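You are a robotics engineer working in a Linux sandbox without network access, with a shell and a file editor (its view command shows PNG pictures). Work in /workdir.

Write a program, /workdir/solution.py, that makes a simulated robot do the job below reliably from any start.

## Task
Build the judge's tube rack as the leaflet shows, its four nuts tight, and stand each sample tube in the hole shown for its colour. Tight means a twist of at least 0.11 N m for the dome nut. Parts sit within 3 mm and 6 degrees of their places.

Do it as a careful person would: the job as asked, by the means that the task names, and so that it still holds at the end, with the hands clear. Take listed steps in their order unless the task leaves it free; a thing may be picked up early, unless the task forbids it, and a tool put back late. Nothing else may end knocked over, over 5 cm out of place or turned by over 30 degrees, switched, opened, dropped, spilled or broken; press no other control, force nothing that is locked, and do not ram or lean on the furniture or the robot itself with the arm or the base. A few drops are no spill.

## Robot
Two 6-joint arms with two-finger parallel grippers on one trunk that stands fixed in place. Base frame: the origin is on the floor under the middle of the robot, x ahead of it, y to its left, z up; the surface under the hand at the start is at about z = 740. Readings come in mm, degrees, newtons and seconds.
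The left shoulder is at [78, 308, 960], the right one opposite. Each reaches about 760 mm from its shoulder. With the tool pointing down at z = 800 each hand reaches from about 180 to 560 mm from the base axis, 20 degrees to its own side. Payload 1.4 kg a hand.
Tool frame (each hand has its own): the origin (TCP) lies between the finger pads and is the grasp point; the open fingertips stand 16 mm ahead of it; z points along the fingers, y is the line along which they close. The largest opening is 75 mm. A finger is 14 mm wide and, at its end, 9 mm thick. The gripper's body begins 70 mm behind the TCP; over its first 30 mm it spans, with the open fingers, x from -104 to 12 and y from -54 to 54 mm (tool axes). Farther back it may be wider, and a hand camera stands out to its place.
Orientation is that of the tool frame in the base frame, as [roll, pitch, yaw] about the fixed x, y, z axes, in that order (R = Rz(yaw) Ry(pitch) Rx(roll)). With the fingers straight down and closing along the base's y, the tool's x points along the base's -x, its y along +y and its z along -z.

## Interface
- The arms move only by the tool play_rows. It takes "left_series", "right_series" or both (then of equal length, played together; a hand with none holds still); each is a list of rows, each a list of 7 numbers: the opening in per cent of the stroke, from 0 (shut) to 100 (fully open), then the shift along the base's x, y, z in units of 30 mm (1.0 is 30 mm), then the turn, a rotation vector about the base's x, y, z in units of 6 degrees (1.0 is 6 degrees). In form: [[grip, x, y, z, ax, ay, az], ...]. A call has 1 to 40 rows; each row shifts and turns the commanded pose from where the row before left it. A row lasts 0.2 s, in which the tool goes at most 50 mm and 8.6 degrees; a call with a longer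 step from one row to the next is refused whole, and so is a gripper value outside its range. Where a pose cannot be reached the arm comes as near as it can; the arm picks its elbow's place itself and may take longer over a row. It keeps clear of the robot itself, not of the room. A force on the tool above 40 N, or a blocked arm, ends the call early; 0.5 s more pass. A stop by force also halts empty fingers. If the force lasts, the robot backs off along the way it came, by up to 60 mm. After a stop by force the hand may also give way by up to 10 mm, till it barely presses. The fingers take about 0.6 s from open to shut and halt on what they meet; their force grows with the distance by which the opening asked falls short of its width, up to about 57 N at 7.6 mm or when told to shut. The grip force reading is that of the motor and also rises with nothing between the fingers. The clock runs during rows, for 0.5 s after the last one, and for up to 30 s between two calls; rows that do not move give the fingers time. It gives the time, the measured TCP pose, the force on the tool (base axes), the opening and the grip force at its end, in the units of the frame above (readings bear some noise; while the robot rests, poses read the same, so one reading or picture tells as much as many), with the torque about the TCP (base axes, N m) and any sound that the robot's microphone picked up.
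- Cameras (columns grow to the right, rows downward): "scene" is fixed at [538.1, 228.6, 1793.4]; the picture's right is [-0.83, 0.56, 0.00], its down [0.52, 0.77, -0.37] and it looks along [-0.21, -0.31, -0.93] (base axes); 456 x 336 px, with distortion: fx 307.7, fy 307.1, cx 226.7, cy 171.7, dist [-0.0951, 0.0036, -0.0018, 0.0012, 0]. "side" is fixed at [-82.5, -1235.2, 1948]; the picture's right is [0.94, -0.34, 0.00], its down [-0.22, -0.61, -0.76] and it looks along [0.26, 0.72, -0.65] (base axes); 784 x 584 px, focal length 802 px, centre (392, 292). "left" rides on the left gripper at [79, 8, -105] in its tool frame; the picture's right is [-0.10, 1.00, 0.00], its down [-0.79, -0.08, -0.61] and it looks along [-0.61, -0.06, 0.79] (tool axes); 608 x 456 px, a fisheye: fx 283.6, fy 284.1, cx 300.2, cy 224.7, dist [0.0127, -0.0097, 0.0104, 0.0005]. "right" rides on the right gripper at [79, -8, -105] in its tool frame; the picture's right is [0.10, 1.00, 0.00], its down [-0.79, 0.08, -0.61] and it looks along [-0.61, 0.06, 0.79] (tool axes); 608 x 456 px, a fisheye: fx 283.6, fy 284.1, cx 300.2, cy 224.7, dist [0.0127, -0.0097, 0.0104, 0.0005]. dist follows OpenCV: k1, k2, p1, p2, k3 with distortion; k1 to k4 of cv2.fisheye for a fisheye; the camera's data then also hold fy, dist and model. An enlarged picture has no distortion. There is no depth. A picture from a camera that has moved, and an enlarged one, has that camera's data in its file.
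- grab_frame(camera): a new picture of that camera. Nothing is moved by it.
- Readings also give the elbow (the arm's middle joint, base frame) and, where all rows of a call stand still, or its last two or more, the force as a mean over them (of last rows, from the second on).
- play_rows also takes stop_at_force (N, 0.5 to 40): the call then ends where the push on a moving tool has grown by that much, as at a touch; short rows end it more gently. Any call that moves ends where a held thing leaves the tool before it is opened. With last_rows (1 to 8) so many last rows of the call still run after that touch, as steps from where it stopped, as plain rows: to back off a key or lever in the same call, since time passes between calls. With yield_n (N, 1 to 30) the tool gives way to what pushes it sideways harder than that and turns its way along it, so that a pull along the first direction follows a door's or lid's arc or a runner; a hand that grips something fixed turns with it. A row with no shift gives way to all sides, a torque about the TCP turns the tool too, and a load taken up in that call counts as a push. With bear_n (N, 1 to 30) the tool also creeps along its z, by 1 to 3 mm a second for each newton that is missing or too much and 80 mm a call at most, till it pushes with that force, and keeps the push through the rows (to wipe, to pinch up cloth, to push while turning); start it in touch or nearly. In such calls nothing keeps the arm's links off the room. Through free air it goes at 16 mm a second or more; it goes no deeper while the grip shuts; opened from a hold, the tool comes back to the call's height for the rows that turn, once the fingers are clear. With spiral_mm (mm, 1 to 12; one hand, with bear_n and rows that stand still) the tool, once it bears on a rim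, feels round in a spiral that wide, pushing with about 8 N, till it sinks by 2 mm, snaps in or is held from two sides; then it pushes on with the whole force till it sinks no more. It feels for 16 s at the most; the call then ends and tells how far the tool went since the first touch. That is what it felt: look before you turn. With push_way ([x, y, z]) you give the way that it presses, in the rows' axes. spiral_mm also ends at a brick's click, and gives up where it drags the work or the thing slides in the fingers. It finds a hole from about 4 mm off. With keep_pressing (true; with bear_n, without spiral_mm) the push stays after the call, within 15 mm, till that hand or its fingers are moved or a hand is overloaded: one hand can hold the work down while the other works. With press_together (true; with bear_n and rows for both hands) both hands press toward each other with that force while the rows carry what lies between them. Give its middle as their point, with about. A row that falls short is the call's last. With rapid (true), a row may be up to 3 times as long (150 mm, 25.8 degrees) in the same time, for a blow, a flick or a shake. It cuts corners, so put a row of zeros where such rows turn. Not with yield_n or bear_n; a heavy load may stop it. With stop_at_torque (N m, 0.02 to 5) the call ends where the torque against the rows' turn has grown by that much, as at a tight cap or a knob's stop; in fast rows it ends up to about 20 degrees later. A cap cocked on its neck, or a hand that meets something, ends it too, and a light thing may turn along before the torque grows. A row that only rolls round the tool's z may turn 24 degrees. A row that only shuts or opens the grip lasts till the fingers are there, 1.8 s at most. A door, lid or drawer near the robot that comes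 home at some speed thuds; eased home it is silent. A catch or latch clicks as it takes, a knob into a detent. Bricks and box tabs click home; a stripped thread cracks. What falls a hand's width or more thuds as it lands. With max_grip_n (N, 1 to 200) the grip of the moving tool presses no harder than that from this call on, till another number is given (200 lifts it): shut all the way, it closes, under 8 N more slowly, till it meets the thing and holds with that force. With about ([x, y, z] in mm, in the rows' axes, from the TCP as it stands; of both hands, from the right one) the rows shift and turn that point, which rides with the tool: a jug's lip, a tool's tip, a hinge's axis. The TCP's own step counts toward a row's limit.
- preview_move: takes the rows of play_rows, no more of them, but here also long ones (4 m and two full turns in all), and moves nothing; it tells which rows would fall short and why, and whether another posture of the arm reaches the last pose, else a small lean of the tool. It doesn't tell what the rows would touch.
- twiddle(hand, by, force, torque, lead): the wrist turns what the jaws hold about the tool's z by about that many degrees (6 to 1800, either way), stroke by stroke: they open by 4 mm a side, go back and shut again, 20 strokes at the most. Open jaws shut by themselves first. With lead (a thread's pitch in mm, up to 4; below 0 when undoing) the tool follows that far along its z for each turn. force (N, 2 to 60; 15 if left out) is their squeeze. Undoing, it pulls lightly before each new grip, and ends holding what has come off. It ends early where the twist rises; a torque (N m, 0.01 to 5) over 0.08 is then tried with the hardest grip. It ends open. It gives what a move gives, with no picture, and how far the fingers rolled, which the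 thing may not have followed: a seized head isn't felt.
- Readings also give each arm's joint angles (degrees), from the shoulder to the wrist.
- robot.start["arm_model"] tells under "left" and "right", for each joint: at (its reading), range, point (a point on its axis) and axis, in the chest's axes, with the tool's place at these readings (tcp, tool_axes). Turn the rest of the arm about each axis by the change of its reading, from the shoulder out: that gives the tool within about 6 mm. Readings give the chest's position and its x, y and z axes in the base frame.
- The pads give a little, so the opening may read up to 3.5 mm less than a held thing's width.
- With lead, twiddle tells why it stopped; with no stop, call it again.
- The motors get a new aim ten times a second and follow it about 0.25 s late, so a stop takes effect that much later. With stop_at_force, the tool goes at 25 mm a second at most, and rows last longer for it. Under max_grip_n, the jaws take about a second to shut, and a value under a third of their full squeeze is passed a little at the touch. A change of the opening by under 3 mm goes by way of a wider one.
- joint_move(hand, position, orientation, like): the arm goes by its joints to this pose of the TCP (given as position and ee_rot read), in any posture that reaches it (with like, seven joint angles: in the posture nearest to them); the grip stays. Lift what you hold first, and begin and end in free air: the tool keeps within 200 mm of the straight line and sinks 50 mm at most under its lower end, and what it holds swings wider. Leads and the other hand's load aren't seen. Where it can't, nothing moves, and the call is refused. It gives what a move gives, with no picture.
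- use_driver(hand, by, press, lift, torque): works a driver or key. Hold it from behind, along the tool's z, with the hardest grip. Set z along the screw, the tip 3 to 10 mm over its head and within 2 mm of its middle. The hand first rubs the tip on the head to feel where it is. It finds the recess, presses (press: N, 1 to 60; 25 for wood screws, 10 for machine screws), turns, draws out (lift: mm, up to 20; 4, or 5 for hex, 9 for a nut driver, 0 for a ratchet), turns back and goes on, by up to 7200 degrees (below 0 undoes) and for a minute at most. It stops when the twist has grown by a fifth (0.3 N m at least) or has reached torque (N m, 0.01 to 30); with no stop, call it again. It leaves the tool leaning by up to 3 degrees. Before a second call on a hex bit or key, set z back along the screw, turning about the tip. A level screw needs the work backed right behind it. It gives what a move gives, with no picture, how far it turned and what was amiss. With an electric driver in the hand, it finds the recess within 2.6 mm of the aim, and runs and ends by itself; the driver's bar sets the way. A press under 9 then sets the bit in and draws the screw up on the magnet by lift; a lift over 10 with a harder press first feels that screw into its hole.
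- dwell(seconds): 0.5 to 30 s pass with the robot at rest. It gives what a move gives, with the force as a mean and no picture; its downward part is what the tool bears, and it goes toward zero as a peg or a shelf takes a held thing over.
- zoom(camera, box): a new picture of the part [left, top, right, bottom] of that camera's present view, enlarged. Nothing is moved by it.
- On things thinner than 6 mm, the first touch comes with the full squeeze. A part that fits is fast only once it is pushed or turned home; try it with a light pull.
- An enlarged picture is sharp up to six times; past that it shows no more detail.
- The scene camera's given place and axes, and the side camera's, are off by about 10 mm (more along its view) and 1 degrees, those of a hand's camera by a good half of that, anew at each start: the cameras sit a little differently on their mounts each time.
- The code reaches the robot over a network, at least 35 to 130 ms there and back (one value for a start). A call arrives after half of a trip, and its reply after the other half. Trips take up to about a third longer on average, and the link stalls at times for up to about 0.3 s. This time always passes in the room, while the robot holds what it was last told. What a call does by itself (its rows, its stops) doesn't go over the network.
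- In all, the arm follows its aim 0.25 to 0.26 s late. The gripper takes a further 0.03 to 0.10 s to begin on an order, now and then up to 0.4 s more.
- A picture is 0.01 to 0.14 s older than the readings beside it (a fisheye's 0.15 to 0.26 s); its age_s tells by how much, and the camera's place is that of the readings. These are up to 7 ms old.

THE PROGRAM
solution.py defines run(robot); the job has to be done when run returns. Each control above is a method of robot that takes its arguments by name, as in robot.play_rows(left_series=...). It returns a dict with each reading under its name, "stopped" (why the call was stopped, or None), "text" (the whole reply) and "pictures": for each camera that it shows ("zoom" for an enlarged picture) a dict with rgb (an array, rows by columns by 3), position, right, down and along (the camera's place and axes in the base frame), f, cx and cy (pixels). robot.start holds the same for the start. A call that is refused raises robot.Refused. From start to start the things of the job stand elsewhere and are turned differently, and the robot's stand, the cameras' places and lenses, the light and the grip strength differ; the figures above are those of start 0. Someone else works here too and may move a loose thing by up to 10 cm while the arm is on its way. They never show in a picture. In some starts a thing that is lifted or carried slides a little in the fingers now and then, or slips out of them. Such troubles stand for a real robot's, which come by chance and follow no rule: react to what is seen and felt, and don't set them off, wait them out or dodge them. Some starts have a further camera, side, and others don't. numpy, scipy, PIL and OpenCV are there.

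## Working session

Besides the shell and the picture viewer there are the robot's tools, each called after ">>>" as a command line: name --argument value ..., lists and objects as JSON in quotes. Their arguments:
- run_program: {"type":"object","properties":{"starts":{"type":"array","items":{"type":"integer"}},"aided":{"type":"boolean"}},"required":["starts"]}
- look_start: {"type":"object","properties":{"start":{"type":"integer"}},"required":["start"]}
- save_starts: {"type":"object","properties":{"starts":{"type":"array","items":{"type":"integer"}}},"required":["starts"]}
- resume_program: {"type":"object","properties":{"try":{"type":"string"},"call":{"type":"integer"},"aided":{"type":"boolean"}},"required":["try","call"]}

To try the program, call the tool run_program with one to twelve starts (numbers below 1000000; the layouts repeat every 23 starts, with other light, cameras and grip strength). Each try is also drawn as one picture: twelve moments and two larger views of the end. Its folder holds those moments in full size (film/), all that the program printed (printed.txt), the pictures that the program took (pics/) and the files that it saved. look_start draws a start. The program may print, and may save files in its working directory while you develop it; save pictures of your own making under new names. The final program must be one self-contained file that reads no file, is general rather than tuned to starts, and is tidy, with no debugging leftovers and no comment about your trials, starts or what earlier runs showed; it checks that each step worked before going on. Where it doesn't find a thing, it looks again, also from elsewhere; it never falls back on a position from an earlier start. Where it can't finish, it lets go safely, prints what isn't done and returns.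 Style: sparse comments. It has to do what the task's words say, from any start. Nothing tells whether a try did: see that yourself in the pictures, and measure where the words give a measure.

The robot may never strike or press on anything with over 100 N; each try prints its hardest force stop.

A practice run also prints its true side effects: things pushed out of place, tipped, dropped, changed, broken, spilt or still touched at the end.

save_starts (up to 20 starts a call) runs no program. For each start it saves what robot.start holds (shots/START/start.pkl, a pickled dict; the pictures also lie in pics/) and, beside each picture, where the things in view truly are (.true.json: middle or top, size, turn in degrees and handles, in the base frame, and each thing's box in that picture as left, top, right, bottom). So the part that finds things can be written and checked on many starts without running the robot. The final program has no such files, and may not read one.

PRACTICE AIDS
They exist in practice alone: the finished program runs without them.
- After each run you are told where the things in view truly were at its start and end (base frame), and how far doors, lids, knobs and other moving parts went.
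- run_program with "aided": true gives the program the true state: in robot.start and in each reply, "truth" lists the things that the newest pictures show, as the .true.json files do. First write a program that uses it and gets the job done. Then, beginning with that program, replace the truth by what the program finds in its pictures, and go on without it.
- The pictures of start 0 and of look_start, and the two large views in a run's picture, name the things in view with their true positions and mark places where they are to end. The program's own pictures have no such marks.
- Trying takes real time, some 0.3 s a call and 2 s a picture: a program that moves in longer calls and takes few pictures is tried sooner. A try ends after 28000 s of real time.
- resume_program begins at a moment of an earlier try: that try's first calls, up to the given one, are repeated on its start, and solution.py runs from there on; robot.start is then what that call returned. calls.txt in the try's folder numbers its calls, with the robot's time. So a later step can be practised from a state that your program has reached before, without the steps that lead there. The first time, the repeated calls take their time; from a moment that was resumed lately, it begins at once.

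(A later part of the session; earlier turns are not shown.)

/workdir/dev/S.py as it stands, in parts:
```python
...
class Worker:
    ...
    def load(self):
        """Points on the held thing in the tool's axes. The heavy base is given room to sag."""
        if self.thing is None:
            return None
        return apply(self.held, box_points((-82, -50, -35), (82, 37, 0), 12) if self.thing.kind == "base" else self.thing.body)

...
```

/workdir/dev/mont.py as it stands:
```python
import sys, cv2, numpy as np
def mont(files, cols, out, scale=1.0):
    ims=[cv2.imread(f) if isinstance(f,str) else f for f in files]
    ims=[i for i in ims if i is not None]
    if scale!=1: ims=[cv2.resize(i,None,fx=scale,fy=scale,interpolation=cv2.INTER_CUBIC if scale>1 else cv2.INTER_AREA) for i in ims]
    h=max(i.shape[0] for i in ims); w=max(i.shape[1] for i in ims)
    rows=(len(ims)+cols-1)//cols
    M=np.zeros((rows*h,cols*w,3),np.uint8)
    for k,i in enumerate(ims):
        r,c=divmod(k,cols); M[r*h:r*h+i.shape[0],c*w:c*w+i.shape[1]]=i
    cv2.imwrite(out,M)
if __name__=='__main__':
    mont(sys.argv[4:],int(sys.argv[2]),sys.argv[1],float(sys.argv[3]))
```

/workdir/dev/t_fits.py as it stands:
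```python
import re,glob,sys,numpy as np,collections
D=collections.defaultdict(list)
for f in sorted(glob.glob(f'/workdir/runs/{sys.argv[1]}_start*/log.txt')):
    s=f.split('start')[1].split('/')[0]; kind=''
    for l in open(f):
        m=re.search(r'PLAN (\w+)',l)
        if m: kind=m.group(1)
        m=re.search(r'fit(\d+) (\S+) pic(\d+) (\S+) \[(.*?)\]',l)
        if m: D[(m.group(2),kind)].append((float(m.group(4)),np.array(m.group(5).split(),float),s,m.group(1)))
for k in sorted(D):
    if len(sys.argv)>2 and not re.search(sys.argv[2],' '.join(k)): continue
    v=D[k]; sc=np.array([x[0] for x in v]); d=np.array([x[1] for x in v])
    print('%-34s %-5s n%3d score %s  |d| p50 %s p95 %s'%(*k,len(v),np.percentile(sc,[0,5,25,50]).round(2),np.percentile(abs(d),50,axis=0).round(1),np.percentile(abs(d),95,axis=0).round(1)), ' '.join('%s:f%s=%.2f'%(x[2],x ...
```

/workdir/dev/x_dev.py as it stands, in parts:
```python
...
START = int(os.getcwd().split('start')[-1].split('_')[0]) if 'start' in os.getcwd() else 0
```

>>> run_program --starts '[45,68,91,27,50,73,13,36,40]'

```text
start 45: the program ran to its end; ended at 323 s after 172 calls; force stops 0; side effects: none; picture: runs/036_start45/film.png
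truly, at the start (base frame, mm): rack base middle [620.0, -152.0, 779.0], turned -164.0 degrees; short spacer middle [642.0, 131.0, 747.0], turned 106.0 degrees; long spacer middle [431.0, 241.0, 767.0], turned -166.0 degrees; short spacer middle [571.0, 114.0, 747.0], turned 77.0 degrees; long spacer middle [441.0, 70.0, 759.0], turned -17.0 degrees; short spacer middle [691.0, 56.0, 747.0], turned 39.0 degrees; long spacer middle [428.0, -11.0, 759.0], turned -70.0 degrees; short spacer middle [468.0, -77.0, 747.0], turned -92.0 degrees; long spacer middle [281.0, 246.0, 759.0], turned 135.0 degrees; holed acrylic plate middle [520.0, 5.0, 756.0], turned -90.0 degrees; holed acrylic plate middle [610.0, 5.0, 756.0], turned -90.0 degrees; blue-capped sample tube middle [457.0, -184.0, 802.0], turned -68.0 degrees; blue-capped sample tube middle [428.0, -244.0, 802.0], turned -68.0 degrees; green-capped sample tube middle [394.0, -161.0, 802.0], turned -68.0 degrees; green-capped sample tube middle [474.0, -225.0, 802.0], turned -68.0 degrees; yellow-capped sample tube middle [440.0, -142.0, 802.0], turned -68.0 degrees
truly, at the end (base frame, mm): rack base middle [620.0, -152.0, 779.0], turned -164.0 degrees; short spacer middle [642.0, 131.0, 747.0], turned 106.0 degrees; long spacer middle [431.0, 241.0, 767.0], turned -166.0 degrees; short spacer middle [571.0, 114.0, 747.0], turned 77.0 degrees; long spacer middle [441.0, 70.0, 759.0], turned -17.0 degrees; short spacer middle [691.0, 56.0, 747.0], turned 39.0 degrees; long spacer middle [428.0, -11.0, 759.0], turned -70.0 degrees; short spacer middle [468.0, -77.0, 747.0], turned -92.0 degrees; long spacer middle [281.0, 246.0, 759.0], turned 135.0 degrees; holed acrylic plate middle [520.0, 5.0, 756.0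], turned -90.0 degrees; holed acrylic plate middle [610.0, 5.0, 756.0], turned -90.0 degrees; blue-capped sample tube middle [457.0, -184.0, 802.0], turned -68.0 degrees; blue-capped sample tube middle [428.0, -244.0, 802.0], turned -68.0 degrees; green-capped sample tube middle [336.0, 26.0, 796.0], turned -127.0 degrees; green-capped sample tube middle [474.0, -225.0, 802.0], turned -68.0 degrees; yellow-capped sample tube middle [440.0, -142.0, 802.0], turned -68.0 degrees
Not done: 4 of the short spacers
Not done: 4 of the long spacers
Not done: 2 of the plates
Not done: 4 of the tight nuts
Not done: 6 of the tubes

start 68: the program ran to its end; ended at 635 s after 353 calls; force stops 0; side effects: none; picture: runs/036_start68/film.png
truly, at the start (base frame, mm): rack base middle [620.0, -152.0, 779.0], turned -164.0 degrees; short spacer middle [642.0, 131.0, 747.0], turned 106.0 degrees; long spacer middle [431.0, 241.0, 767.0], turned -166.0 degrees; short spacer middle [571.0, 114.0, 747.0], turned 77.0 degrees; long spacer middle [441.0, 70.0, 759.0], turned -17.0 degrees; short spacer middle [691.0, 56.0, 747.0], turned 39.0 degrees; long spacer middle [428.0, -11.0, 759.0], turned -70.0 degrees; short spacer middle [468.0, -77.0, 747.0], turned -92.0 degrees; long spacer middle [281.0, 246.0, 759.0], turned 135.0 degrees; holed acrylic plate middle [520.0, 5.0, 756.0], turned -90.0 degrees; holed acrylic plate middle [610.0, 5.0, 756.0], turned -90.0 degrees; blue-capped sample tube middle [457.0, -184.0, 802.0], turned -68.0 degrees; blue-capped sample tube middle [428.0, -244.0, 802.0], turned -68.0 degrees; green-capped sample tube middle [394.0, -161.0, 802.0], turned -68.0 degrees; green-capped sample tube middle [474.0, -225.0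, 802.0], turned -68.0 degrees; yellow-capped sample tube middle [440.0, -142.0, 802.0], turned -68.0 degrees
truly, at the end (base frame, mm): rack base middle [620.0, -152.0, 779.0], turned -164.0 degrees; short spacer middle [642.0, 131.0, 747.0], turned 106.0 degrees; long spacer middle [431.0, 241.0, 767.0], turned -166.0 degrees; short spacer middle [571.0, 114.0, 747.0], turned 77.0 degrees; long spacer middle [441.0, 70.0, 759.0], turned -17.0 degrees; short spacer middle [691.0, 56.0, 747.0], turned 39.0 degrees; long spacer middle [428.0, -11.0, 759.0], turned -70.0 degrees; short spacer middle [468.0, -77.0, 747.0], turned -92.0 degrees; long spacer middle [281.0, 246.0, 759.0], turned 135.0 degrees; holed acrylic plate middle [520.0, 5.0, 756.0], turned -90.0 degrees; holed acrylic plate middle [610.0, 5.0, 756.0], turned -90.0 degrees; blue-capped sample tube middle [457.0, -184.0, 802.0], turned -68.0 degrees; blue-capped sample tube middle [428.0, -244.0, 802.0], turned -68.0 degrees; green-capped sample tube middle [349.0, 11.0, 796.0], turned -88.0 degrees; green-capped sample tube middle [474.0, -225.0, 802.0], turned -68.0 degrees; yellow-capped sample tube middle [440.0, -142.0, 802.0], turned -68.0 degrees
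Setback: a small part is not where it was
Setback: a tube is not where it was
Not done: 4 of the short spacers
Not done: 4 of the long spacers
Not done: 2 of the plates
Not done: 4 of the tight nuts
Not done: 6 of the tubes

start 91: the program ran to its end; ended at 457 s after 254 calls; force stops 0; side effects: none; picture: runs/036_start91/film.png
truly, at the start (base frame, mm): rack base middle [620.0, -152.0, 779.0], turned -164.0 degrees; short spacer middle [642.0, 131.0, 747.0], turned 106.0 degrees; long spacer middle [431.0, 241.0, 767.0], turned -166.0 degrees; short spacer middle [571.0, 114.0, 747.0], turned 77.0 degrees; long spacer middle [441.0, 70.0, 759.0], turned -17.0 degrees; short spacer middle [691.0, 56.0, 747.0], turned 39.0 degrees; long spacer middle [428.0, -11.0, 759.0], turned -70.0 degrees; short spacer middle [468.0, -77.0, 747.0], turned -92.0 degrees; long spacer middle [281.0, 246.0, 759.0], turned 135.0 degrees; holed acrylic plate middle [520.0, 5.0, 756.0], turned -90.0 degrees; holed acrylic plate middle [610.0, 5.0, 756.0], turned -90.0 degrees; blue-capped sample tube middle [457.0, -184.0, 802.0], turned -68.0 degrees; blue-capped sample tube middle [428.0, -244.0, 802.0], turned -68.0 degrees; green-capped sample tube middle [394.0, -161.0, 802.0], turned -68.0 degrees; green-capped sample tube middle [474.0, -225.0, 802.0], turned -68.0 degrees; yellow-capped sample tube middle [440.0, -142.0, 802.0], turned -68.0 degrees
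truly, at the end (base frame, mm): rack base middle [620.0, -152.0, 779.0], turned -164.0 degrees; short spacer middle [642.0, 131.0, 747.0], turned 106.0 degrees; long spacer middle [431.0, 241.0, 767.0], turned -166.0 degrees; short spacer middle [571.0, 114.0, 747.0], turned 77.0 degrees; long spacer middle [441.0, 70.0, 759.0], turned -17.0 degrees; short spacer middle [691.0, 56.0, 747.0], turned 39.0 degrees; long spacer middle [428.0, -11.0, 759.0], turned -70.0 degrees; short spacer middle [468.0, -77.0, 747.0], turned -92.0 degrees; long spacer middle [281.0, 246.0, 759.0], turned 135.0 degrees; holed acrylic plate middle [520.0, 5.0, 756.0], turned -90.0 degrees; holed acrylic plate middle [610.0, 5.0, 756.0], turned -90.0 degrees; blue-capped sample tube middle [457.0, -184.0, 802.0], turned -68.0 degrees; blue-capped sample tube middle [428.0, -244.0, 802.0], turned -68.0 degrees; green-capped sample tube middle [329.0, -5.0, 796.0], turned -68.0 degrees; green-capped sample tube middle [474.0, -225.0, 802.0], turned -68.0 degrees; yellow-capped sample tube middle [440.0, -142.0, 802.0], turned -68.0 degrees
Setback: a tube is not where it was
Not done: 4 of the short spacers
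Not done: 4 of the long spacers
Not done: 2 of the plates
Not done: 4 of the tight nuts
Not done: 6 of the tubes

start 27: the program ran to its end; ended at 305 s after 170 calls; force stops 0; side effects: none; picture: runs/036_start27/film.png
truly, at the start (base frame, mm): rack base middle [450.0, -150.0, 779.0], turned 96.0 degrees; short spacer middle [496.0, 154.0, 755.0], turned -148.0 degrees; long spacer middle [516.0, 206.0, 767.0], turned -13.0 degrees; short spacer middle [765.0, 114.0, 747.0], turned -44.0 degrees; long spacer middle [540.0, 71.0, 759.0], turned 20.0 degrees; short spacer middle [468.0, -36.0, 747.0], turned 109.0 degrees; long spacer middle [673.0, 224.0, 759.0], turned -50.0 degrees; short spacer middle [534.0, 401.0, 747.0], turned -4.0 degrees; long spacer middle [490.0, 41.0, 759.0], turned -80.0 degrees; holed acrylic plate middle [614.0, -58.0, 756.0], turned -91.0 degrees; holed acrylic plate middle [704.0, -59.0, 756.0], turned -91.0 degrees; blue-capped sample tube middle [623.0, -305.0, 802.0], turned -78.0 degrees; blue-capped sample tube middle [583.0, -360.0, 802.0], turned -78.0 degrees; green-capped sample tube middle [565.0, -271.0, 802.0], turned -78.0 degrees; green-capped sample tube middle [632.0, -349.0, 802.0], turned -78.0 degrees; yellow-capped sample tube middle [614.0, -261.0, 802.0], turned -78.0 degrees
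truly, at the end (base frame, mm): rack base middle [450.0, -150.0, 779.0], turned 96.0 degrees; short spacer middle [496.0, 154.0, 755.0], turned -148.0 degrees; long spacer middle [516.0, 206.0, 767.0], turned -13.0 degrees; short spacer middle [765.0, 114.0, 747.0], turned -44.0 degrees; long spacer middle [540.0, 71.0, 759.0], turned 20.0 degrees; short spacer middle [468.0, -36.0, 747.0], turned 109.0 degrees; long spacer middle [673.0, 224.0, 759.0], turned -50.0 degrees; short spacer middle [534.0, 401.0, 747.0], turned -4.0 degrees; long spacer middle [490.0, 41.0, 759.0], turned -80.0 degrees; holed acrylic plate middle [614.0, -58.0, 756.0], turned -91.0 degrees; holed acrylic plate middle [704.0, -59.0, 756.0], turned -91.0 degrees; blue-capped sample tube middle [623.0, -305.0, 802.0], turned -78.0 degrees; blue-capped sample tube middle [583.0, -360.0, 802.0], turned -78.0 degrees; green-capped sample tube middle [448.0, -263.0, 748.0], turned -57.0 degrees; green-capped sample tube middle [632.0, -349.0, 802.0], turned -78.0 degrees; yellow-capped sample tube middle [614.0, -261.0, 802.0], turned -78.0 degrees
Not done: 4 of the short spacers
Not done: 4 of the long spacers
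Not done: 2 of the plates
Not done: 4 of the tight nuts
Not done: 6 of the tubes

start 50: the program ran to its end; ended at 319 s after 168 calls; force stops 0; side effects: none; picture: runs/036_start50/film.png
truly, at the start (base frame, mm): rack base middle [450.0, -150.0, 779.0], turned 96.0 degrees; short spacer middle [496.0, 154.0, 755.0], turned -148.0 degrees; long spacer middle [516.0, 206.0, 767.0], turned -13.0 degrees; short spacer middle [765.0, 114.0, 747.0], turned -44.0 degrees; long spacer middle [540.0, 71.0, 759.0], turned 20.0 degrees; short spacer middle [468.0, -36.0, 747.0], turned 109.0 degrees; long spacer middle [673.0, 224.0, 759.0], turned -50.0 degrees; short spacer middle [534.0, 401.0, 747.0], turned -4.0 degrees; long spacer middle [490.0, 41.0, 759.0], turned -80.0 degrees; holed acrylic plate middle [614.0, -58.0, 756.0], turned -91.0 degrees; holed acrylic plate middle [704.0, -59.0, 756.0], turned -91.0 degrees; blue-capped sample tube middle [623.0, -305.0, 802.0], turned -78.0 degrees; blue-capped sample tube middle [583.0, -360.0, 802.0], turned -78.0 degrees; green-capped sample tube middle [565.0, -271.0, 802.0], turned -78.0 degrees; green-capped sample tube middle [632.0, -349.0, 802.0], turned -78.0 degrees; yellow-capped sample tube middle [614.0, -261.0, 802.0], turned -78.0 degrees
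truly, at the end (base frame, mm): rack base middle [450.0, -150.0, 779.0], turned 96.0 degrees; short spacer middle [496.0, 154.0, 755.0], turned -148.0 degrees; long spacer middle [516.0, 206.0, 767.0], turned -13.0 degrees; short spacer middle [765.0, 114.0, 747.0], turned -44.0 degrees; long spacer middle [540.0, 71.0, 759.0], turned 20.0 degrees; short spacer middle [468.0, -36.0, 747.0], turned 109.0 degrees; long spacer middle [673.0, 224.0, 759.0], turned -50.0 degrees; short spacer middle [534.0, 401.0, 747.0], turned -4.0 degrees; long spacer middle [490.0, 41.0, 759.0], turned -80.0 degrees; holed acrylic plate middle [614.0, -58.0, 756.0], turned -91.0 degrees; holed acrylic plate middle [704.0, -59.0, 756.0], turned -91.0 degrees; blue-capped sample tube middle [623.0, -305.0, 802.0], turned -78.0 degrees; blue-capped sample tube middle [583.0, -360.0, 802.0], turned -78.0 degrees; green-capped sample tube middle [428.0, -570.0, 748.0], turned 72.0 degrees; green-capped sample tube middle [632.0, -349.0, 802.0], turned -78.0 degrees; yellow-capped sample tube middle [614.0, -261.0, 802.0], turned -78.0 degrees
Not done: 4 of the short spacers
Not done: 4 of the long spacers
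Not done: 2 of the plates
Not done: 4 of the tight nuts
Not done: 6 of the tubes

start 73: the program ran to its end; ended at 350 s after 194 calls; force stops 0; side effects: none; picture: runs/036_start73/film.png
truly, at the start (base frame, mm): rack base middle [450.0, -150.0, 779.0], turned 96.0 degrees; short spacer middle [496.0, 154.0, 755.0], turned -148.0 degrees; long spacer middle [516.0, 206.0, 767.0], turned -13.0 degrees; short spacer middle [765.0, 114.0, 747.0], turned -44.0 degrees; long spacer middle [540.0, 71.0, 759.0], turned 20.0 degrees; short spacer middle [468.0, -36.0, 747.0], turned 109.0 degrees; long spacer middle [673.0, 224.0, 759.0], turned -50.0 degrees; short spacer middle [534.0, 401.0, 747.0], turned -4.0 degrees; long spacer middle [490.0, 41.0, 759.0], turned -80.0 degrees; holed acrylic plate middle [614.0, -58.0, 756.0], turned -91.0 degrees; holed acrylic plate middle [704.0, -59.0, 756.0], turned -91.0 degrees; blue-capped sample tube middle [623.0, -305.0, 802.0], turned -78.0 degrees; blue-capped sample tube middle [583.0, -360.0, 802.0], turned -78.0 degrees; green-capped sample tube middle [565.0, -271.0, 802.0], turned -78.0 degrees; green-capped sample tube middle [632.0, -349.0, 802.0], turned -78.0 degrees; yellow-capped sample tube middle [614.0, -261.0, 802.0], turned -78.0 degrees
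truly, at the end (base frame, mm): rack base middle [450.0, -150.0, 779.0], turned 96.0 degrees; short spacer middle [496.0, 154.0, 755.0], turned -148.0 degrees; long spacer middle [516.0, 206.0, 767.0], turned -13.0 degrees; short spacer middle [765.0, 114.0, 747.0], turned -44.0 degrees; long spacer middle [540.0, 71.0, 759.0], turned 20.0 degrees; short spacer middle [468.0, -36.0, 747.0], turned 109.0 degrees; long spacer middle [673.0, 224.0, 759.0], turned -50.0 degrees; short spacer middle [534.0, 401.0, 747.0], turned -4.0 degrees; long spacer middle [490.0, 41.0, 759.0], turned -80.0 degrees; holed acrylic plate middle [614.0, -58.0, 756.0], turned -91.0 degrees; holed acrylic plate middle [704.0, -59.0, 756.0], turned -91.0 degrees; blue-capped sample tube middle [623.0, -305.0, 802.0], turned -78.0 degrees; blue-capped sample tube middle [583.0, -360.0, 802.0], turned -78.0 degrees; green-capped sample tube middle [400.0, -294.0, 796.0], turned -39.0 degrees; green-capped sample tube middle [632.0, -349.0, 802.0], turned -78.0 degrees; yellow-capped sample tube middle [614.0, -261.0, 802.0], turned -78.0 degrees
Not done: 4 of the short spacers
Not done: 4 of the long spacers
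Not done: 2 of the plates
Not done: 4 of the tight nuts
Not done: 6 of the tubes

start 13: the program ran to its end; ended at 415 s after 241 calls; force stops 1, the hardest at 40 N; side effects: none; picture: runs/036_start13/film.png
truly, at the start (base frame, mm): rack base middle [413.0, -125.0, 779.0], turned 29.0 degrees; short spacer middle [580.0, 342.0, 747.0], turned -29.0 degrees; long spacer middle [349.0, 263.0, 759.0], turned 144.0 degrees; short spacer middle [451.0, 63.0, 747.0], turned -107.0 degrees; long spacer middle [619.0, 256.0, 759.0], turned -130.0 degrees; short spacer middle [585.0, 85.0, 746.0], turned -1.0 degrees; long spacer middle [755.0, 36.0, 759.0], turned -52.0 degrees; short spacer middle [574.0, -227.0, 747.0], turned -10.0 degrees; long spacer middle [358.0, 205.0, 759.0], turned 117.0 degrees; holed acrylic plate middle [574.0, -20.0, 756.0], turned -97.0 degrees; holed acrylic plate middle [663.0, -30.0, 756.0], turned -97.0 degrees; blue-capped sample tube middle [468.0, -340.0, 802.0], turned -118.0 degrees; blue-capped sample tube middle [403.0, -357.0, 802.0], turned -118.0 degrees; green-capped sample tube middle [445.0, -277.0, 802.0], turned -118.0 degrees; green-capped sample tube middle [447.0, -380.0, 802.0], turned -118.0 degrees; yellow-capped sample tube middle [490.0, -301.0, 802.0], turned -118.0 degrees
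truly, at the end (base frame, mm): rack base middle [413.0, -125.0, 779.0], turned 29.0 degrees; short spacer middle [580.0, 342.0, 747.0], turned -29.0 degrees; long spacer middle [349.0, 263.0, 759.0], turned 144.0 degrees; short spacer middle [451.0, 63.0, 747.0], turned -107.0 degrees; long spacer middle [619.0, 256.0, 759.0], turned -130.0 degrees; short spacer middle [406.0, 28.0, 746.0], turned 59.0 degrees; long spacer middle [362.0, -7.0, 759.0], turned -83.0 degrees; short spacer middle [574.0, -227.0, 747.0], turned -10.0 degrees; long spacer middle [358.0, 205.0, 759.0], turned 117.0 degrees; holed acrylic plate middle [574.0, -20.0, 756.0], turned -97.0 degrees; holed acrylic plate middle [663.0, -30.0, 756.0], turned -97.0 degrees; blue-capped sample tube middle [468.0, -340.0, 802.0], turned -118.0 degrees; blue-capped sample tube middle [508.0, -198.0, 796.0], turned -158.0 degrees; green-capped sample tube middle [445.0, -277.0, 802.0], turned -118.0 degrees; green-capped sample tube middle [447.0, -380.0, 802.0], turned -118.0 degrees; yellow-capped sample tube middle [490.0, -301.0, 802.0], turned -118.0 degrees
Not done: 4 of the short spacers
Not done: 4 of the long spacers
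Not done: 2 of the plates
Not done: 4 of the tight nuts
Not done: 6 of the tubes

start 36: the program ran to its end; ended at 221 s after 100 calls; force stops 0; side effects: none; picture: runs/036_start36/film.png
truly, at the start (base frame, mm): rack base middle [413.0, -125.0, 779.0], turned 29.0 degrees; short spacer middle [580.0, 342.0, 747.0], turned -29.0 degrees; long spacer middle [349.0, 263.0, 759.0], turned 144.0 degrees; short spacer middle [451.0, 63.0, 747.0], turned -107.0 degrees; long spacer middle [619.0, 256.0, 759.0], turned -130.0 degrees; short spacer middle [585.0, 85.0, 746.0], turned -1.0 degrees; long spacer middle [755.0, 36.0, 759.0], turned -52.0 degrees; short spacer middle [574.0, -227.0, 747.0], turned -10.0 degrees; long spacer middle [358.0, 205.0, 759.0], turned 117.0 degrees; holed acrylic plate middle [574.0, -20.0, 756.0], turned -97.0 degrees; holed acrylic plate middle [663.0, -30.0, 756.0], turned -97.0 degrees; blue-capped sample tube middle [468.0, -340.0, 802.0], turned -118.0 degrees; blue-capped sample tube middle [403.0, -357.0, 802.0], turned -118.0 degrees; green-capped sample tube middle [445.0, -277.0, 802.0], turned -118.0 degrees; green-capped sample tube middle [447.0, -380.0, 802.0], turned -118.0 degrees; yellow-capped sample tube middle [490.0, -301.0, 802.0], turned -118.0 degrees
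truly, at the end (base frame, mm): rack base middle [413.0, -125.0, 779.0], turned 29.0 degrees; short spacer middle [580.0, 342.0, 747.0], turned -29.0 degrees; long spacer middle [349.0, 263.0, 759.0], turned 144.0 degrees; short spacer middle [451.0, 63.0, 747.0], turned -107.0 degrees; long spacer middle [619.0, 256.0, 759.0], turned -130.0 degrees; short spacer middle [585.0, 85.0, 746.0], turned -1.0 degrees; long spacer middle [755.0, 36.0, 759.0], turned -52.0 degrees; short spacer middle [574.0, -227.0, 747.0], turned -10.0 degrees; long spacer middle [358.0, 205.0, 759.0], turned 117.0 degrees; holed acrylic plate middle [574.0, -20.0, 756.0], turned -97.0 degrees; holed acrylic plate middle [663.0, -30.0, 756.0], turned -97.0 degrees; blue-capped sample tube middle [468.0, -340.0, 802.0], turned -118.0 degrees; blue-capped sample tube middle [403.0, -357.0, 802.0], turned -118.0 degrees; green-capped sample tube middle [445.0, -277.0, 802.0], turned -118.0 degrees; green-capped sample tube middle [447.0, -380.0, 802.0], turned -118.0 degrees; yellow-capped sample tube middle [490.0, -301.0, 802.0], turned -118.0 degrees
Setback: a pose is out of reach
Setback: a pose is out of reach
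Setback: a pose is out of reach
Setback: a pose is out of reach
Setback: a pose is out of reach
Setback: a pose is out of reach
Setback: a pose is out of reach
Setback: a pose is out of reach
Setback: a pose is out of reach
Setback: a pose is out of reach
Not done: 4 of the short spacers
Not done: 4 of the long spacers
Not done: 2 of the plates
Not done: 4 of the tight nuts
Not done: 6 of the tubes

start 40: the program ran to its end; ended at 460 s after 247 calls; force stops 0; side effects: none; picture: runs/036_start40/film.png
truly, at the start (base frame, mm): rack base middle [361.0, -53.0, 779.0], turned -105.0 degrees; short spacer middle [299.0, 333.0, 747.0], turned 57.0 degrees; long spacer middle [655.0, 89.0, 759.0], turned -28.0 degrees; short spacer middle [455.0, 169.0, 755.0], turned -119.0 degrees; long spacer middle [284.0, 234.0, 759.0], turned 126.0 degrees; short spacer middle [614.0, 273.0, 747.0], turned -119.0 degrees; long spacer middle [536.0, 101.0, 759.0], turned -108.0 degrees; short spacer middle [667.0, 127.0, 747.0], turned 93.0 degrees; long spacer middle [437.0, 320.0, 746.0], turned 167.0 degrees; holed acrylic plate middle [494.0, -21.0, 756.0], turned -103.0 degrees; holed acrylic plate middle [582.0, -41.0, 756.0], turned -103.0 degrees; blue-capped sample tube middle [463.0, -285.0, 802.0], turned -62.0 degrees; blue-capped sample tube middle [440.0, -348.0, 802.0], turned -62.0 degrees; green-capped sample tube middle [398.0, -268.0, 802.0], turned -62.0 degrees; green-capped sample tube middle [484.0, -325.0, 802.0], turned -62.0 degrees; yellow-capped sample tube middle [442.0, -245.0, 802.0], turned -62.0 degrees
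truly, at the end (base frame, mm): rack base middle [361.0, -53.0, 779.0], turned -105.0 degrees; short spacer middle [299.0, 333.0, 747.0], turned 57.0 degrees; long spacer middle [655.0, 89.0, 759.0], turned -28.0 degrees; short spacer middle [455.0, 169.0, 755.0], turned -119.0 degrees; long spacer middle [284.0, 234.0, 759.0], turned 126.0 degrees; short spacer middle [614.0, 273.0, 747.0], turned -119.0 degrees; long spacer middle [536.0, 101.0, 759.0], turned -108.0 degrees; short spacer middle [667.0, 127.0, 747.0], turned 93.0 degrees; long spacer middle [314.0, 53.0, 746.0], turned -13.0 degrees; holed acrylic plate middle [494.0, -21.0, 756.0], turned -103.0 degrees; holed acrylic plate middle [582.0, -41.0, 756.0], turned -103.0 degrees; blue-capped sample tube middle [463.0, -285.0, 802.0], turned -62.0 degrees; blue-capped sample tube middle [440.0, -348.0, 802.0], turned -62.0 degrees; green-capped sample tube middle [305.0, -190.0, 796.0], turned 8.0 degrees; green-capped sample tube middle [484.0, -325.0, 802.0], turned -62.0 degrees; yellow-capped sample tube middle [442.0, -245.0, 802.0], turned -62.0 degrees
Not done: 4 of the short spacers
Not done: 4 of the long spacers
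Not done: 2 of the plates
Not done: 4 of the tight nuts
Not done: 6 of the tubes
```

```bash
cd /workdir; for s in 45 68 91 27 50 73 13 36 40; do echo "== $s"; grep -h "PLAN\|TROUBLE\|NOPICK\|LOOKED\|DIRECT\|CRASH" runs/036_start$s/log.txt | cut -c1-130 | head -12; done; python3 dev/t_fits.py 036 "examine_again|examine_tube" | cut -c1-200
```

```text
== 45
  171 LOOKED nut False [531. 251. 740.]
  179 LOOKED nut False [457. 234. 748.]
  186 LOOKED short False [630. 140. 740.]
== 68
  168 LOOKED nut True [521. 251. 747.]
  168 DIRECT inf
  168 PLAN nut  lying [521. 251. 747.] left lean 90 rough cost 35.1 ->  [325. -30. 740.] drop 0
  180 TROUBLE Lost a small part is not where it was @ work>move>pick>reach_for>examine>examine_part
  339 LOOKED nut False [652. 182. 740.]
  345 LOOKED nut False [458. 235. 748.]
  360 LOOKED short False [458. -73. 739.]
  372 LOOKED long False [417. 249. 747.]
  383 TROUBLE Lost a tube is not where it was @ work>pick>reach_for>examine>examine_tube
  508 LOOKED nut False [359. 386. 740.]
  515 LOOKED short False [680.  68. 740.]
== 91
  167 LOOKED short False [631. 143. 740.]
  172 LOOKED nut False [652. 180. 740.]
  179 LOOKED nut False [458. 235. 748.]
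  188 LOOKED nut False [532. 250. 740.]
  200 TROUBLE Lost a tube is not where it was @ work>pick>reach_for>examine>examine_tube
  324 LOOKED short False [562. 125. 740.]
  330 LOOKED nut False [359. 385. 740.]
  337 LOOKED short False [681.  69. 741.]
== 27
  153 PLAN short   [772. 107. 740.] left lean 63 rough cost 14.9 ->  [415. 120. 740.] drop 0
  168 NOPICK short [774. 109. 740.]
  177 LOOKED nut False [473. 293. 740.]
  177 NOPICK short [774. 109. 740.]
== 50
  158 PLAN short   [767. 108. 740.] left lean 63 rough cost 14.4 ->  [415. 105. 740.] drop 0
  174 NOPICK short [770. 111. 740.]
  184 LOOKED nut False [469. 293. 740.]
  184 NOPICK short [770. 111. 740.]
== 73
  173 NOPICK short [770. 106. 740.]
  180 LOOKED nut False [404. 206. 740.]
  180 NOPICK short [770. 106. 740.]
  187 LOOKED nut False [418.  39. 740.]
  187 NOPICK short [770. 106. 740.]
  203 LOOKED nut False [432. -48. 740.]
  203 NOPICK short [770. 106. 740.]
  217 LOOKED short False [540. 392. 739.]
  217 NOPICK short [770. 106. 740.]
== 13
  168 LOOKED nut False [626. 137. 739.]
  168 PLAN long   [752.  41. 740.] left lean 64  cost 9.8 ->  [355.   0. 740.] drop 0
  209 LOOKED short True [577.  83. 745.]
  209 PLAN short  lying [577.  83. 745.] left lean 90 rough cost 8.9 ->  [355. 150. 740.] drop 0
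  242 PLAN short  lying [348. 144. 746.] left lean 90 rough cost 5.6 ->  [400.  30. 740.] drop 0
== 36
  166 LOOKED nut False [624. 136. 739.]
  180 LOOKED nut False [ 609. -206.  740.]
  180 PLAN long   [749.  39. 740.] left lean 63 rough cost 10.9 ->  [355.   0. 740.] drop 0
  196 PLAN long   [755.  39. 742.] left lean 64  cost 8.1 ->  [355.   0. 740.] drop 0
  196 TROUBLE Trouble a pose is out of reach @ work>move>pick>reach_for>go>travel>joints
  201 PLAN long   [755.  39. 742.] left lean 64  cost 8.1 ->  [355.   0. 740.] drop 0
  201 TROUBLE Trouble a pose is out of reach @ work>move>pick>reach_for>go>travel>joints
  206 PLAN long   [755.  39. 742.] left lean 64  cost 8.1 ->  [355.   0. 740.] drop 0
  206 TROUBLE Trouble a pose is out of reach @ work>move>pick>reach_for>go>travel>joints
  210 PLAN long   [755.  39. 742.] left lean 64  cost 8.1 ->  [355.   0. 740.] drop 0
  210 TROUBLE Trouble a pose is out of reach @ work>move>pick>reach_for>go>travel>joints
  210 TROUBLE Trouble a pose is out of reach @ work>recover>rise>glide>joints
== 40
  187 LOOKED short False [302. 327. 739.]
  194 LOOKED nut False [531. 325. 740.]
  202 LOOKED nut False [323. 169. 740.]
  209 LOOKED nut False [364.  61. 740.]
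  216 LOOKED short False [669. 111. 741.]
  224 LOOKED nut False [308. 266. 740.]
  224 PLAN long  lying [436. 291. 746.] left lean 90 rough cost 4.4 ->  [310.  45. 740.] drop 0
  258 PLAN long  lying [306.  25. 746.] left lean 35  cost 2.3 ->  [310.  45. 740.] drop 0
  267 PLAN long  lying [304.  28. 745.] right lean 90 rough cost 4.1 ->  [310.  45. 740.] drop 0
  306 PLAN long  lying [301.  28. 746.] left lean 35  cost 2.0 ->  [310.  45. 740.] drop 0
  324 NOPICK long [304.  32. 744.]
examine.examine_tube                     n  4 score [0.31 0.34 0.45 0.51]  |d| p50 [2.6 1.3 0.7 0.  0.  0. ] p95 [5.8 3.6 1.4 0.  0.  0.1] 91:f005=0.31 91:f009=0.50 73:f007=0.52
examine.examine_tube               long  n  1 score [0.6 0.6 0.6 0.6]  |d| p50 [2.  2.4 2.  0.  0.  0.1] p95 [2.  2.4 2.  0.  0.  0.1] 
examine.examine_tube               nut   n  2 score [0.24 0.26 0.32 0.4 ]  |d| p50 [3.3 1.1 0.8 0.  0.  0. ] p95 [4.3 1.1 1.  0.  0.  0.1] 68:f013=0.24
examine.examine_tube               short n  3 score [0.36 0.37 0.42 0.49]  |d| p50 [1.7 3.9 1.1 0.  0.  0. ] p95 [1.8 5.8 1.4 0.  0.  0.1] 50:f003=0.36 27:f003=0.49
reach_for.examine_again                  n  3 score [0.47 0.47 0.48 0.48]  |d| p50 [0.3 1.5 2.  0.  0.  0. ] p95 [0.6 1.6 2.1 0.1 0.  0. ] 91:f010=0.47 73:f008=0.48
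reach_for.examine_again            long  n  4 score [0.55 0.56 0.6  0.63]  |d| p50 [0.3 0.6 0.9 0.  0.  0. ] p95 [1.6 1.4 1.1 0.  0.  0.1] 
reach_for.examine_again            nut   n  1 score [0.49 0.49 0.49 0.49]  |d| p50 [1.2 0.5 1.  0.  0.1 0. ] p95 [1.2 0.5 1.  0.  0.1 0. ] 68:f018=0.49
reach_for.examine_again            short n  5 score [0.38 0.41 0.54 0.58]  |d| p50 [0.5 0.7 0.4 0.  0.  0. ] p95 [1.4 0.9 1.4 0.  0.  0.1] 27:f004=0.38 13:f013=0.54
```

```bash
cd /workdir; for s in 45 68 91 13 40; do echo "== $s"; grep -h "examine_part\|examine_again\|examine_tube" runs/036_start$s/log.txt | cut -c1-130 | head -16; done; cat dev/t_w.py
```

```text
== 45
  171  fit001 examine.examine_part pic28 0.57 [-0.4  0.3  0.3  0.   0.  -4.9] 43 36 53 57 43 44
  179  fit002 examine.examine_part pic29 0.80 [-0.1  0.9 -0.3 -0.   0.   0.8] 55 42 80
  186  fit003 examine.examine_part pic30 0.87 [-0.3  0.5  0.5  0.   0.  -0.1] 87 26 37
  202  fit004 examine.examine_tube pic31 0.71 [-0.1  0.9  1.5 -0.   0.  -0.1] 
  205  fit005 reach_for.examine_again pic32 0.78 [-0.6  1.6  2.1  0.1  0.   0. ] 
== 68
  168  fit001 examine.examine_part pic28 0.63 [ 0.2 -0.4  0.   0.   0.  -2.1] 45 33 51 63 50 61
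  180  fit002 examine.examine_part pic29 0.54 [-1.2 -0.6 -0.5  0.   0.  -2.5] 54 34 51 38 34 45
  180 TROUBLE Lost a small part is not where it was @ work>move>pick>reach_for>examine>examine_part
  303  fit003 examine.examine_part pic58 0.54 [ 0.1 -0.3  0.2  0.  -0.  -1.8] 50 44 41 54 53 53
  309  fit004 examine.examine_part pic59 0.43 [ 0.5 -1.4  0.1 -0.   0.  -0.2] 29 15 19 34 43 21
  315  fit005 examine.examine_part pic60 0.45 [ 1.  -0.  -0.   0.   0.  -3.9] 28 21 17 45 33 37
  321  fit006 examine.examine_part pic61 0.32 [-0.5  0.6  0.  -0.  -0.   0.6] 14 14 15 21 32 16
  326  fit007 examine.examine_part pic62 0.44 [-1.5  0.1  0.  -0.  -0.  -5.7] 24 25 25 43 44 31
  331  fit008 examine.examine_part pic63 0.27 [-1.2 -0.2  0.1 -0.  -0.   1.5] 19 13 14 16 26 27
  339  fit009 examine.examine_part pic64 0.83 [ 1.4 -0.3 -0.4 -0.   0.   3.5] 63 22 83
  345  fit010 examine.examine_part pic65 0.78 [ 0.5  0.1 -0.  -0.   0.   0.1] 52 49 78
  360  fit011 examine.examine_part pic66 0.85 [-0.1  0.2 -0.5 -0.   0.   0. ] 85 29 49
  372  fit012 examine.examine_part pic67 0.82 [-0.1  0.3 -0.7  0.1 -0.   0. ] 44 82 41
  383  fit013 examine.examine_tube pic68 0.24 [ 4.4  1.1  0.6  0.   0.  -0. ] 
  383 TROUBLE Lost a tube is not where it was @ work>pick>reach_for>examine>examine_tube
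  501  fit014 examine.examine_part pic95 0.57 [-0.9 -0.3 -0.1 -0.  -0.  -0. ] 57 41 46 54 55 49
== 91
  167  fit001 examine.examine_part pic28 0.85 [-0.3  0.4  0.3  0.   0.  -0.1] 85 28 35
  172  fit002 examine.examine_part pic29 0.83 [ 0.3 -0.1  0.4 -0.   0.   3.1] 61 23 83
  179  fit003 examine.examine_part pic30 0.65 [ 0.7 -0.6  0.  -0.   0.  -6.7] 60 46 65 46 33 47
  188  fit004 examine.examine_part pic31 0.58 [-0.2  0.3  0.2  0.   0.  -3.2] 43 35 58 55 44 49
  200  fit005 examine.examine_tube pic32 0.31 [ 6.1 -1.6  0.6  0.   0.  -0. ] 
  200 TROUBLE Lost a tube is not where it was @ work>pick>reach_for>examine>examine_tube
  324  fit006 examine.examine_part pic61 0.88 [ 0.5 -0.7  0.3  0.   0.  -0. ] 88 18 45
  330  fit007 examine.examine_part pic62 0.78 [0.6 0.7 0.4 0.  0.  2.8] 64 31 78
  337  fit008 examine.examine_part pic63 0.83 [-1.1  0.6  1.2  0.   0.  -0.1] 83 36 34
  344  fit009 examine.examine_tube pic64 0.50 [ 4.1 -1.   0.7  0.   0.   0. ] 
  348  fit010 reach_for.examine_again pic65 0.47 [ 0.3  1.5 -2.   0.  -0.  -0. ] 
== 13
  168  fit001 examine.examine_part pic28 0.81 [ 1.8 -0.6 -1.1 -0.   0.   2. ] 61 22 81
  177  fit002 examine.examine_part pic29 0.85 [-1.9  0.8  1.2 -0.  -0.   0. ] 42 85 37
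  180  fit003 reach_for.examine_again pic30 0.77 [-0.5  1.5 -1.1 -0.  -0.  -0. ] 
  202  fit004 examine.examine_part pic31 0.83 [ 1.3 -1.9 -0.8 -0.   0.  -0.1] 39 83 29
  209  fit005 examine.examine_part pic32 0.72 [ 1.8  0.1 -0.5 -0.   0.   0.1] 35 24 39 72 49 44
  218  fit006 examine.examine_part pic33 0.75 [ 0.3 -0.3 -0.1  0.  -0.   2.9] 75 52 41 36 13 50
  221  fit007 reach_for.examine_again pic34 0.79 [-1.6  1.   0.7 -0.   0.  -0. ] 
  242  fit008 examine.examine_part pic35 0.82 [ 0.3 -0.8 -0.4  0.  -0.  -0.4] 82 33 40
  254  fit009 examine.examine_part pic36 0.80 [ 0.4 -1.  -1.  -0.   0.  -0.8] 80 36 49
  258  fit010 reach_for.examine_again pic37 0.81 [ 0.3 -0.7  0.4  0.   0.  -0.1] 
  280  fit011 examine.examine_part pic38 0.58 [-0.3 -0.8 -0.1  0.   0.  -0. ] 58 34 44 45 34 53
  294  fit012 examine.examine_tube pic39 0.56 [ 1.7  1.   1.4 -0.   0.   0. ] 
  297  fit013 reach_for.examine_again pic40 0.54 [ 0.5  0.5 -1.6  0.  -0.  -0. ] 
== 40
  175  fit001 examine.examine_part pic28 0.74 [ 0.3  0.1 -0.4 -0.   0.  -0. ] 74 43 45
  180  fit002 examine.examine_part pic29 0.82 [ 0.3  0.2 -0.3 -0.   0.  -0.7] 26 17 27 41 82 36
  187  fit003 examine.examine_part pic30 0.83 [ 0.9 -0.  -1.   0.   0.   0. ] 83 27 49
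  194  fit004 examine.examine_part pic31 0.66 [ 0.2 -1.3 -0.4 -0.   0.  -2.2] 55 44 66
  202  fit005 examine.examine_part pic32 0.76 [ 0.1 -0.1  0.4  0.  -0.   3. ] 67 55 76
  209  fit006 examine.examine_part pic33 0.77 [-0.2  0.7  0.4  0.   0.   3. ] 54 41 77
  216  fit007 examine.examine_part pic34 0.85 [-1.   0.9  0.6 -0.  -0.   0.1] 85 27 42
  224  fit008 examine.examine_part pic35 0.77 [ 0.2 -0.3 -0.2  0.   0.   4.5] 64 40 77
  233  fit009 examine.examine_part pic36 0.70 [ 2.1 -0.4  0.1  0.  -0.   1.1] 38 70 34 44 37 40
  237  fit010 reach_for.examine_again pic37 0.65 [0.  0.7 0.7 0.  0.  0. ] 
  258  fit011 examine.examine_part pic38 0.65 [-0.3 -0.1 -0.3 -0.   0.  -0.8] 45 65 18 39 41 40
  267  fit012 examine.examine_part pic39 0.68 [-1.  -1.4 -0.9  0.  -0.  -1.4] 46 68 37 30 18 41
  286  fit013 examine.examine_part pic40 0.64 [ 0.5  0.4 -0.1 -0.   0.  -1. ] 31 64 34 37 39 45
  289  fit014 reach_for.examine_again pic41 0.61 [ 1.8 -0.4  0.8  0.  -0.  -0.1] 
  306  fit015 examine.examine_part pic42 0.54 [-0.3  0.6  0.   0.  -0.   0.5] 42 54 30 42 40 40
  324  fit016 examine.examine_part pic43 0.59 [ 1.3 -2.1 -1.5  0.  -0.   1.7] 43 59 48 33 18 32
"""t_w.py RUN cols scale START:item ...   (number = shot, fNNN = fit)"""
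import pickle,cv2,sys,numpy as np
from mont import mont
ims=[]
for a in sys.argv[4:]:
    s,ns=a.split(':'); run=f'{sys.argv[1]}_start{s}'
    for n in ns.split(','):
        im=cv2.imread(f'../runs/{run}/fits/{int(n[1:]):03d}.jpg') if n[0]=='f' else cv2.imdecode(pickle.load(open(f'../runs/{run}/shots/{n}.pkl','rb'))['rgb'],1)[:,:,::-1].copy()
        if im.shape[0]>456: im=cv2.copyMakeBorder(cv2.resize(im,(456,456),interpolation=cv2.INTER_AREA),0,0,0,152,0)
        cv2.putText(im,s+':'+n,(5,25),0,.8,(0,255,255),2); ims.append(im)
mont(ims,int(sys.argv[2]),'/workdir/dev/v.png',float(sys.argv[3]))
```

```bash
cd /workdir/dev; cat > t_z.py <<'E'
"""t_z.py RUN cols size START:items  (square crops)"""
import pickle,cv2,sys,numpy as np
from mont import mont
ims=[]; S=int(sys.argv[3])
for a in sys.argv[4:]:
    s,ns=a.split(':'); run=f'{sys.argv[1]}_start{s}'
    for n in ns.split(','):
        im=cv2.imread(f'../runs/{run}/fits/{int(n[1:]):03d}.jpg') if n[0]=='f' else cv2.imdecode(pickle.load(open(f'../runs/{run}/shots/{n}.pkl','rb'))['rgb'],1)[:,:,::-1].copy()
        h,w=im.shape[:2]; im=im[:,(w-h)//2:(w+h)//2] if w>h else im
        im=cv2.resize(im,(S,S),interpolation=cv2.INTER_AREA)
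        cv2.putText(im,s+':'+n,(5,15),0,.5,(0,255,255),1); ims.append(im)
mont(ims,int(sys.argv[2]),'/workdir/dev/v.png',1)
E
python3 t_z.py 036 6 240 45:28 68:28,29,58 91:31,f4 13:f8,f9,f11,38 40:f11,f15,42,43 68:f13 91:f5,f9 45:f4
```

```text
(no output)
```

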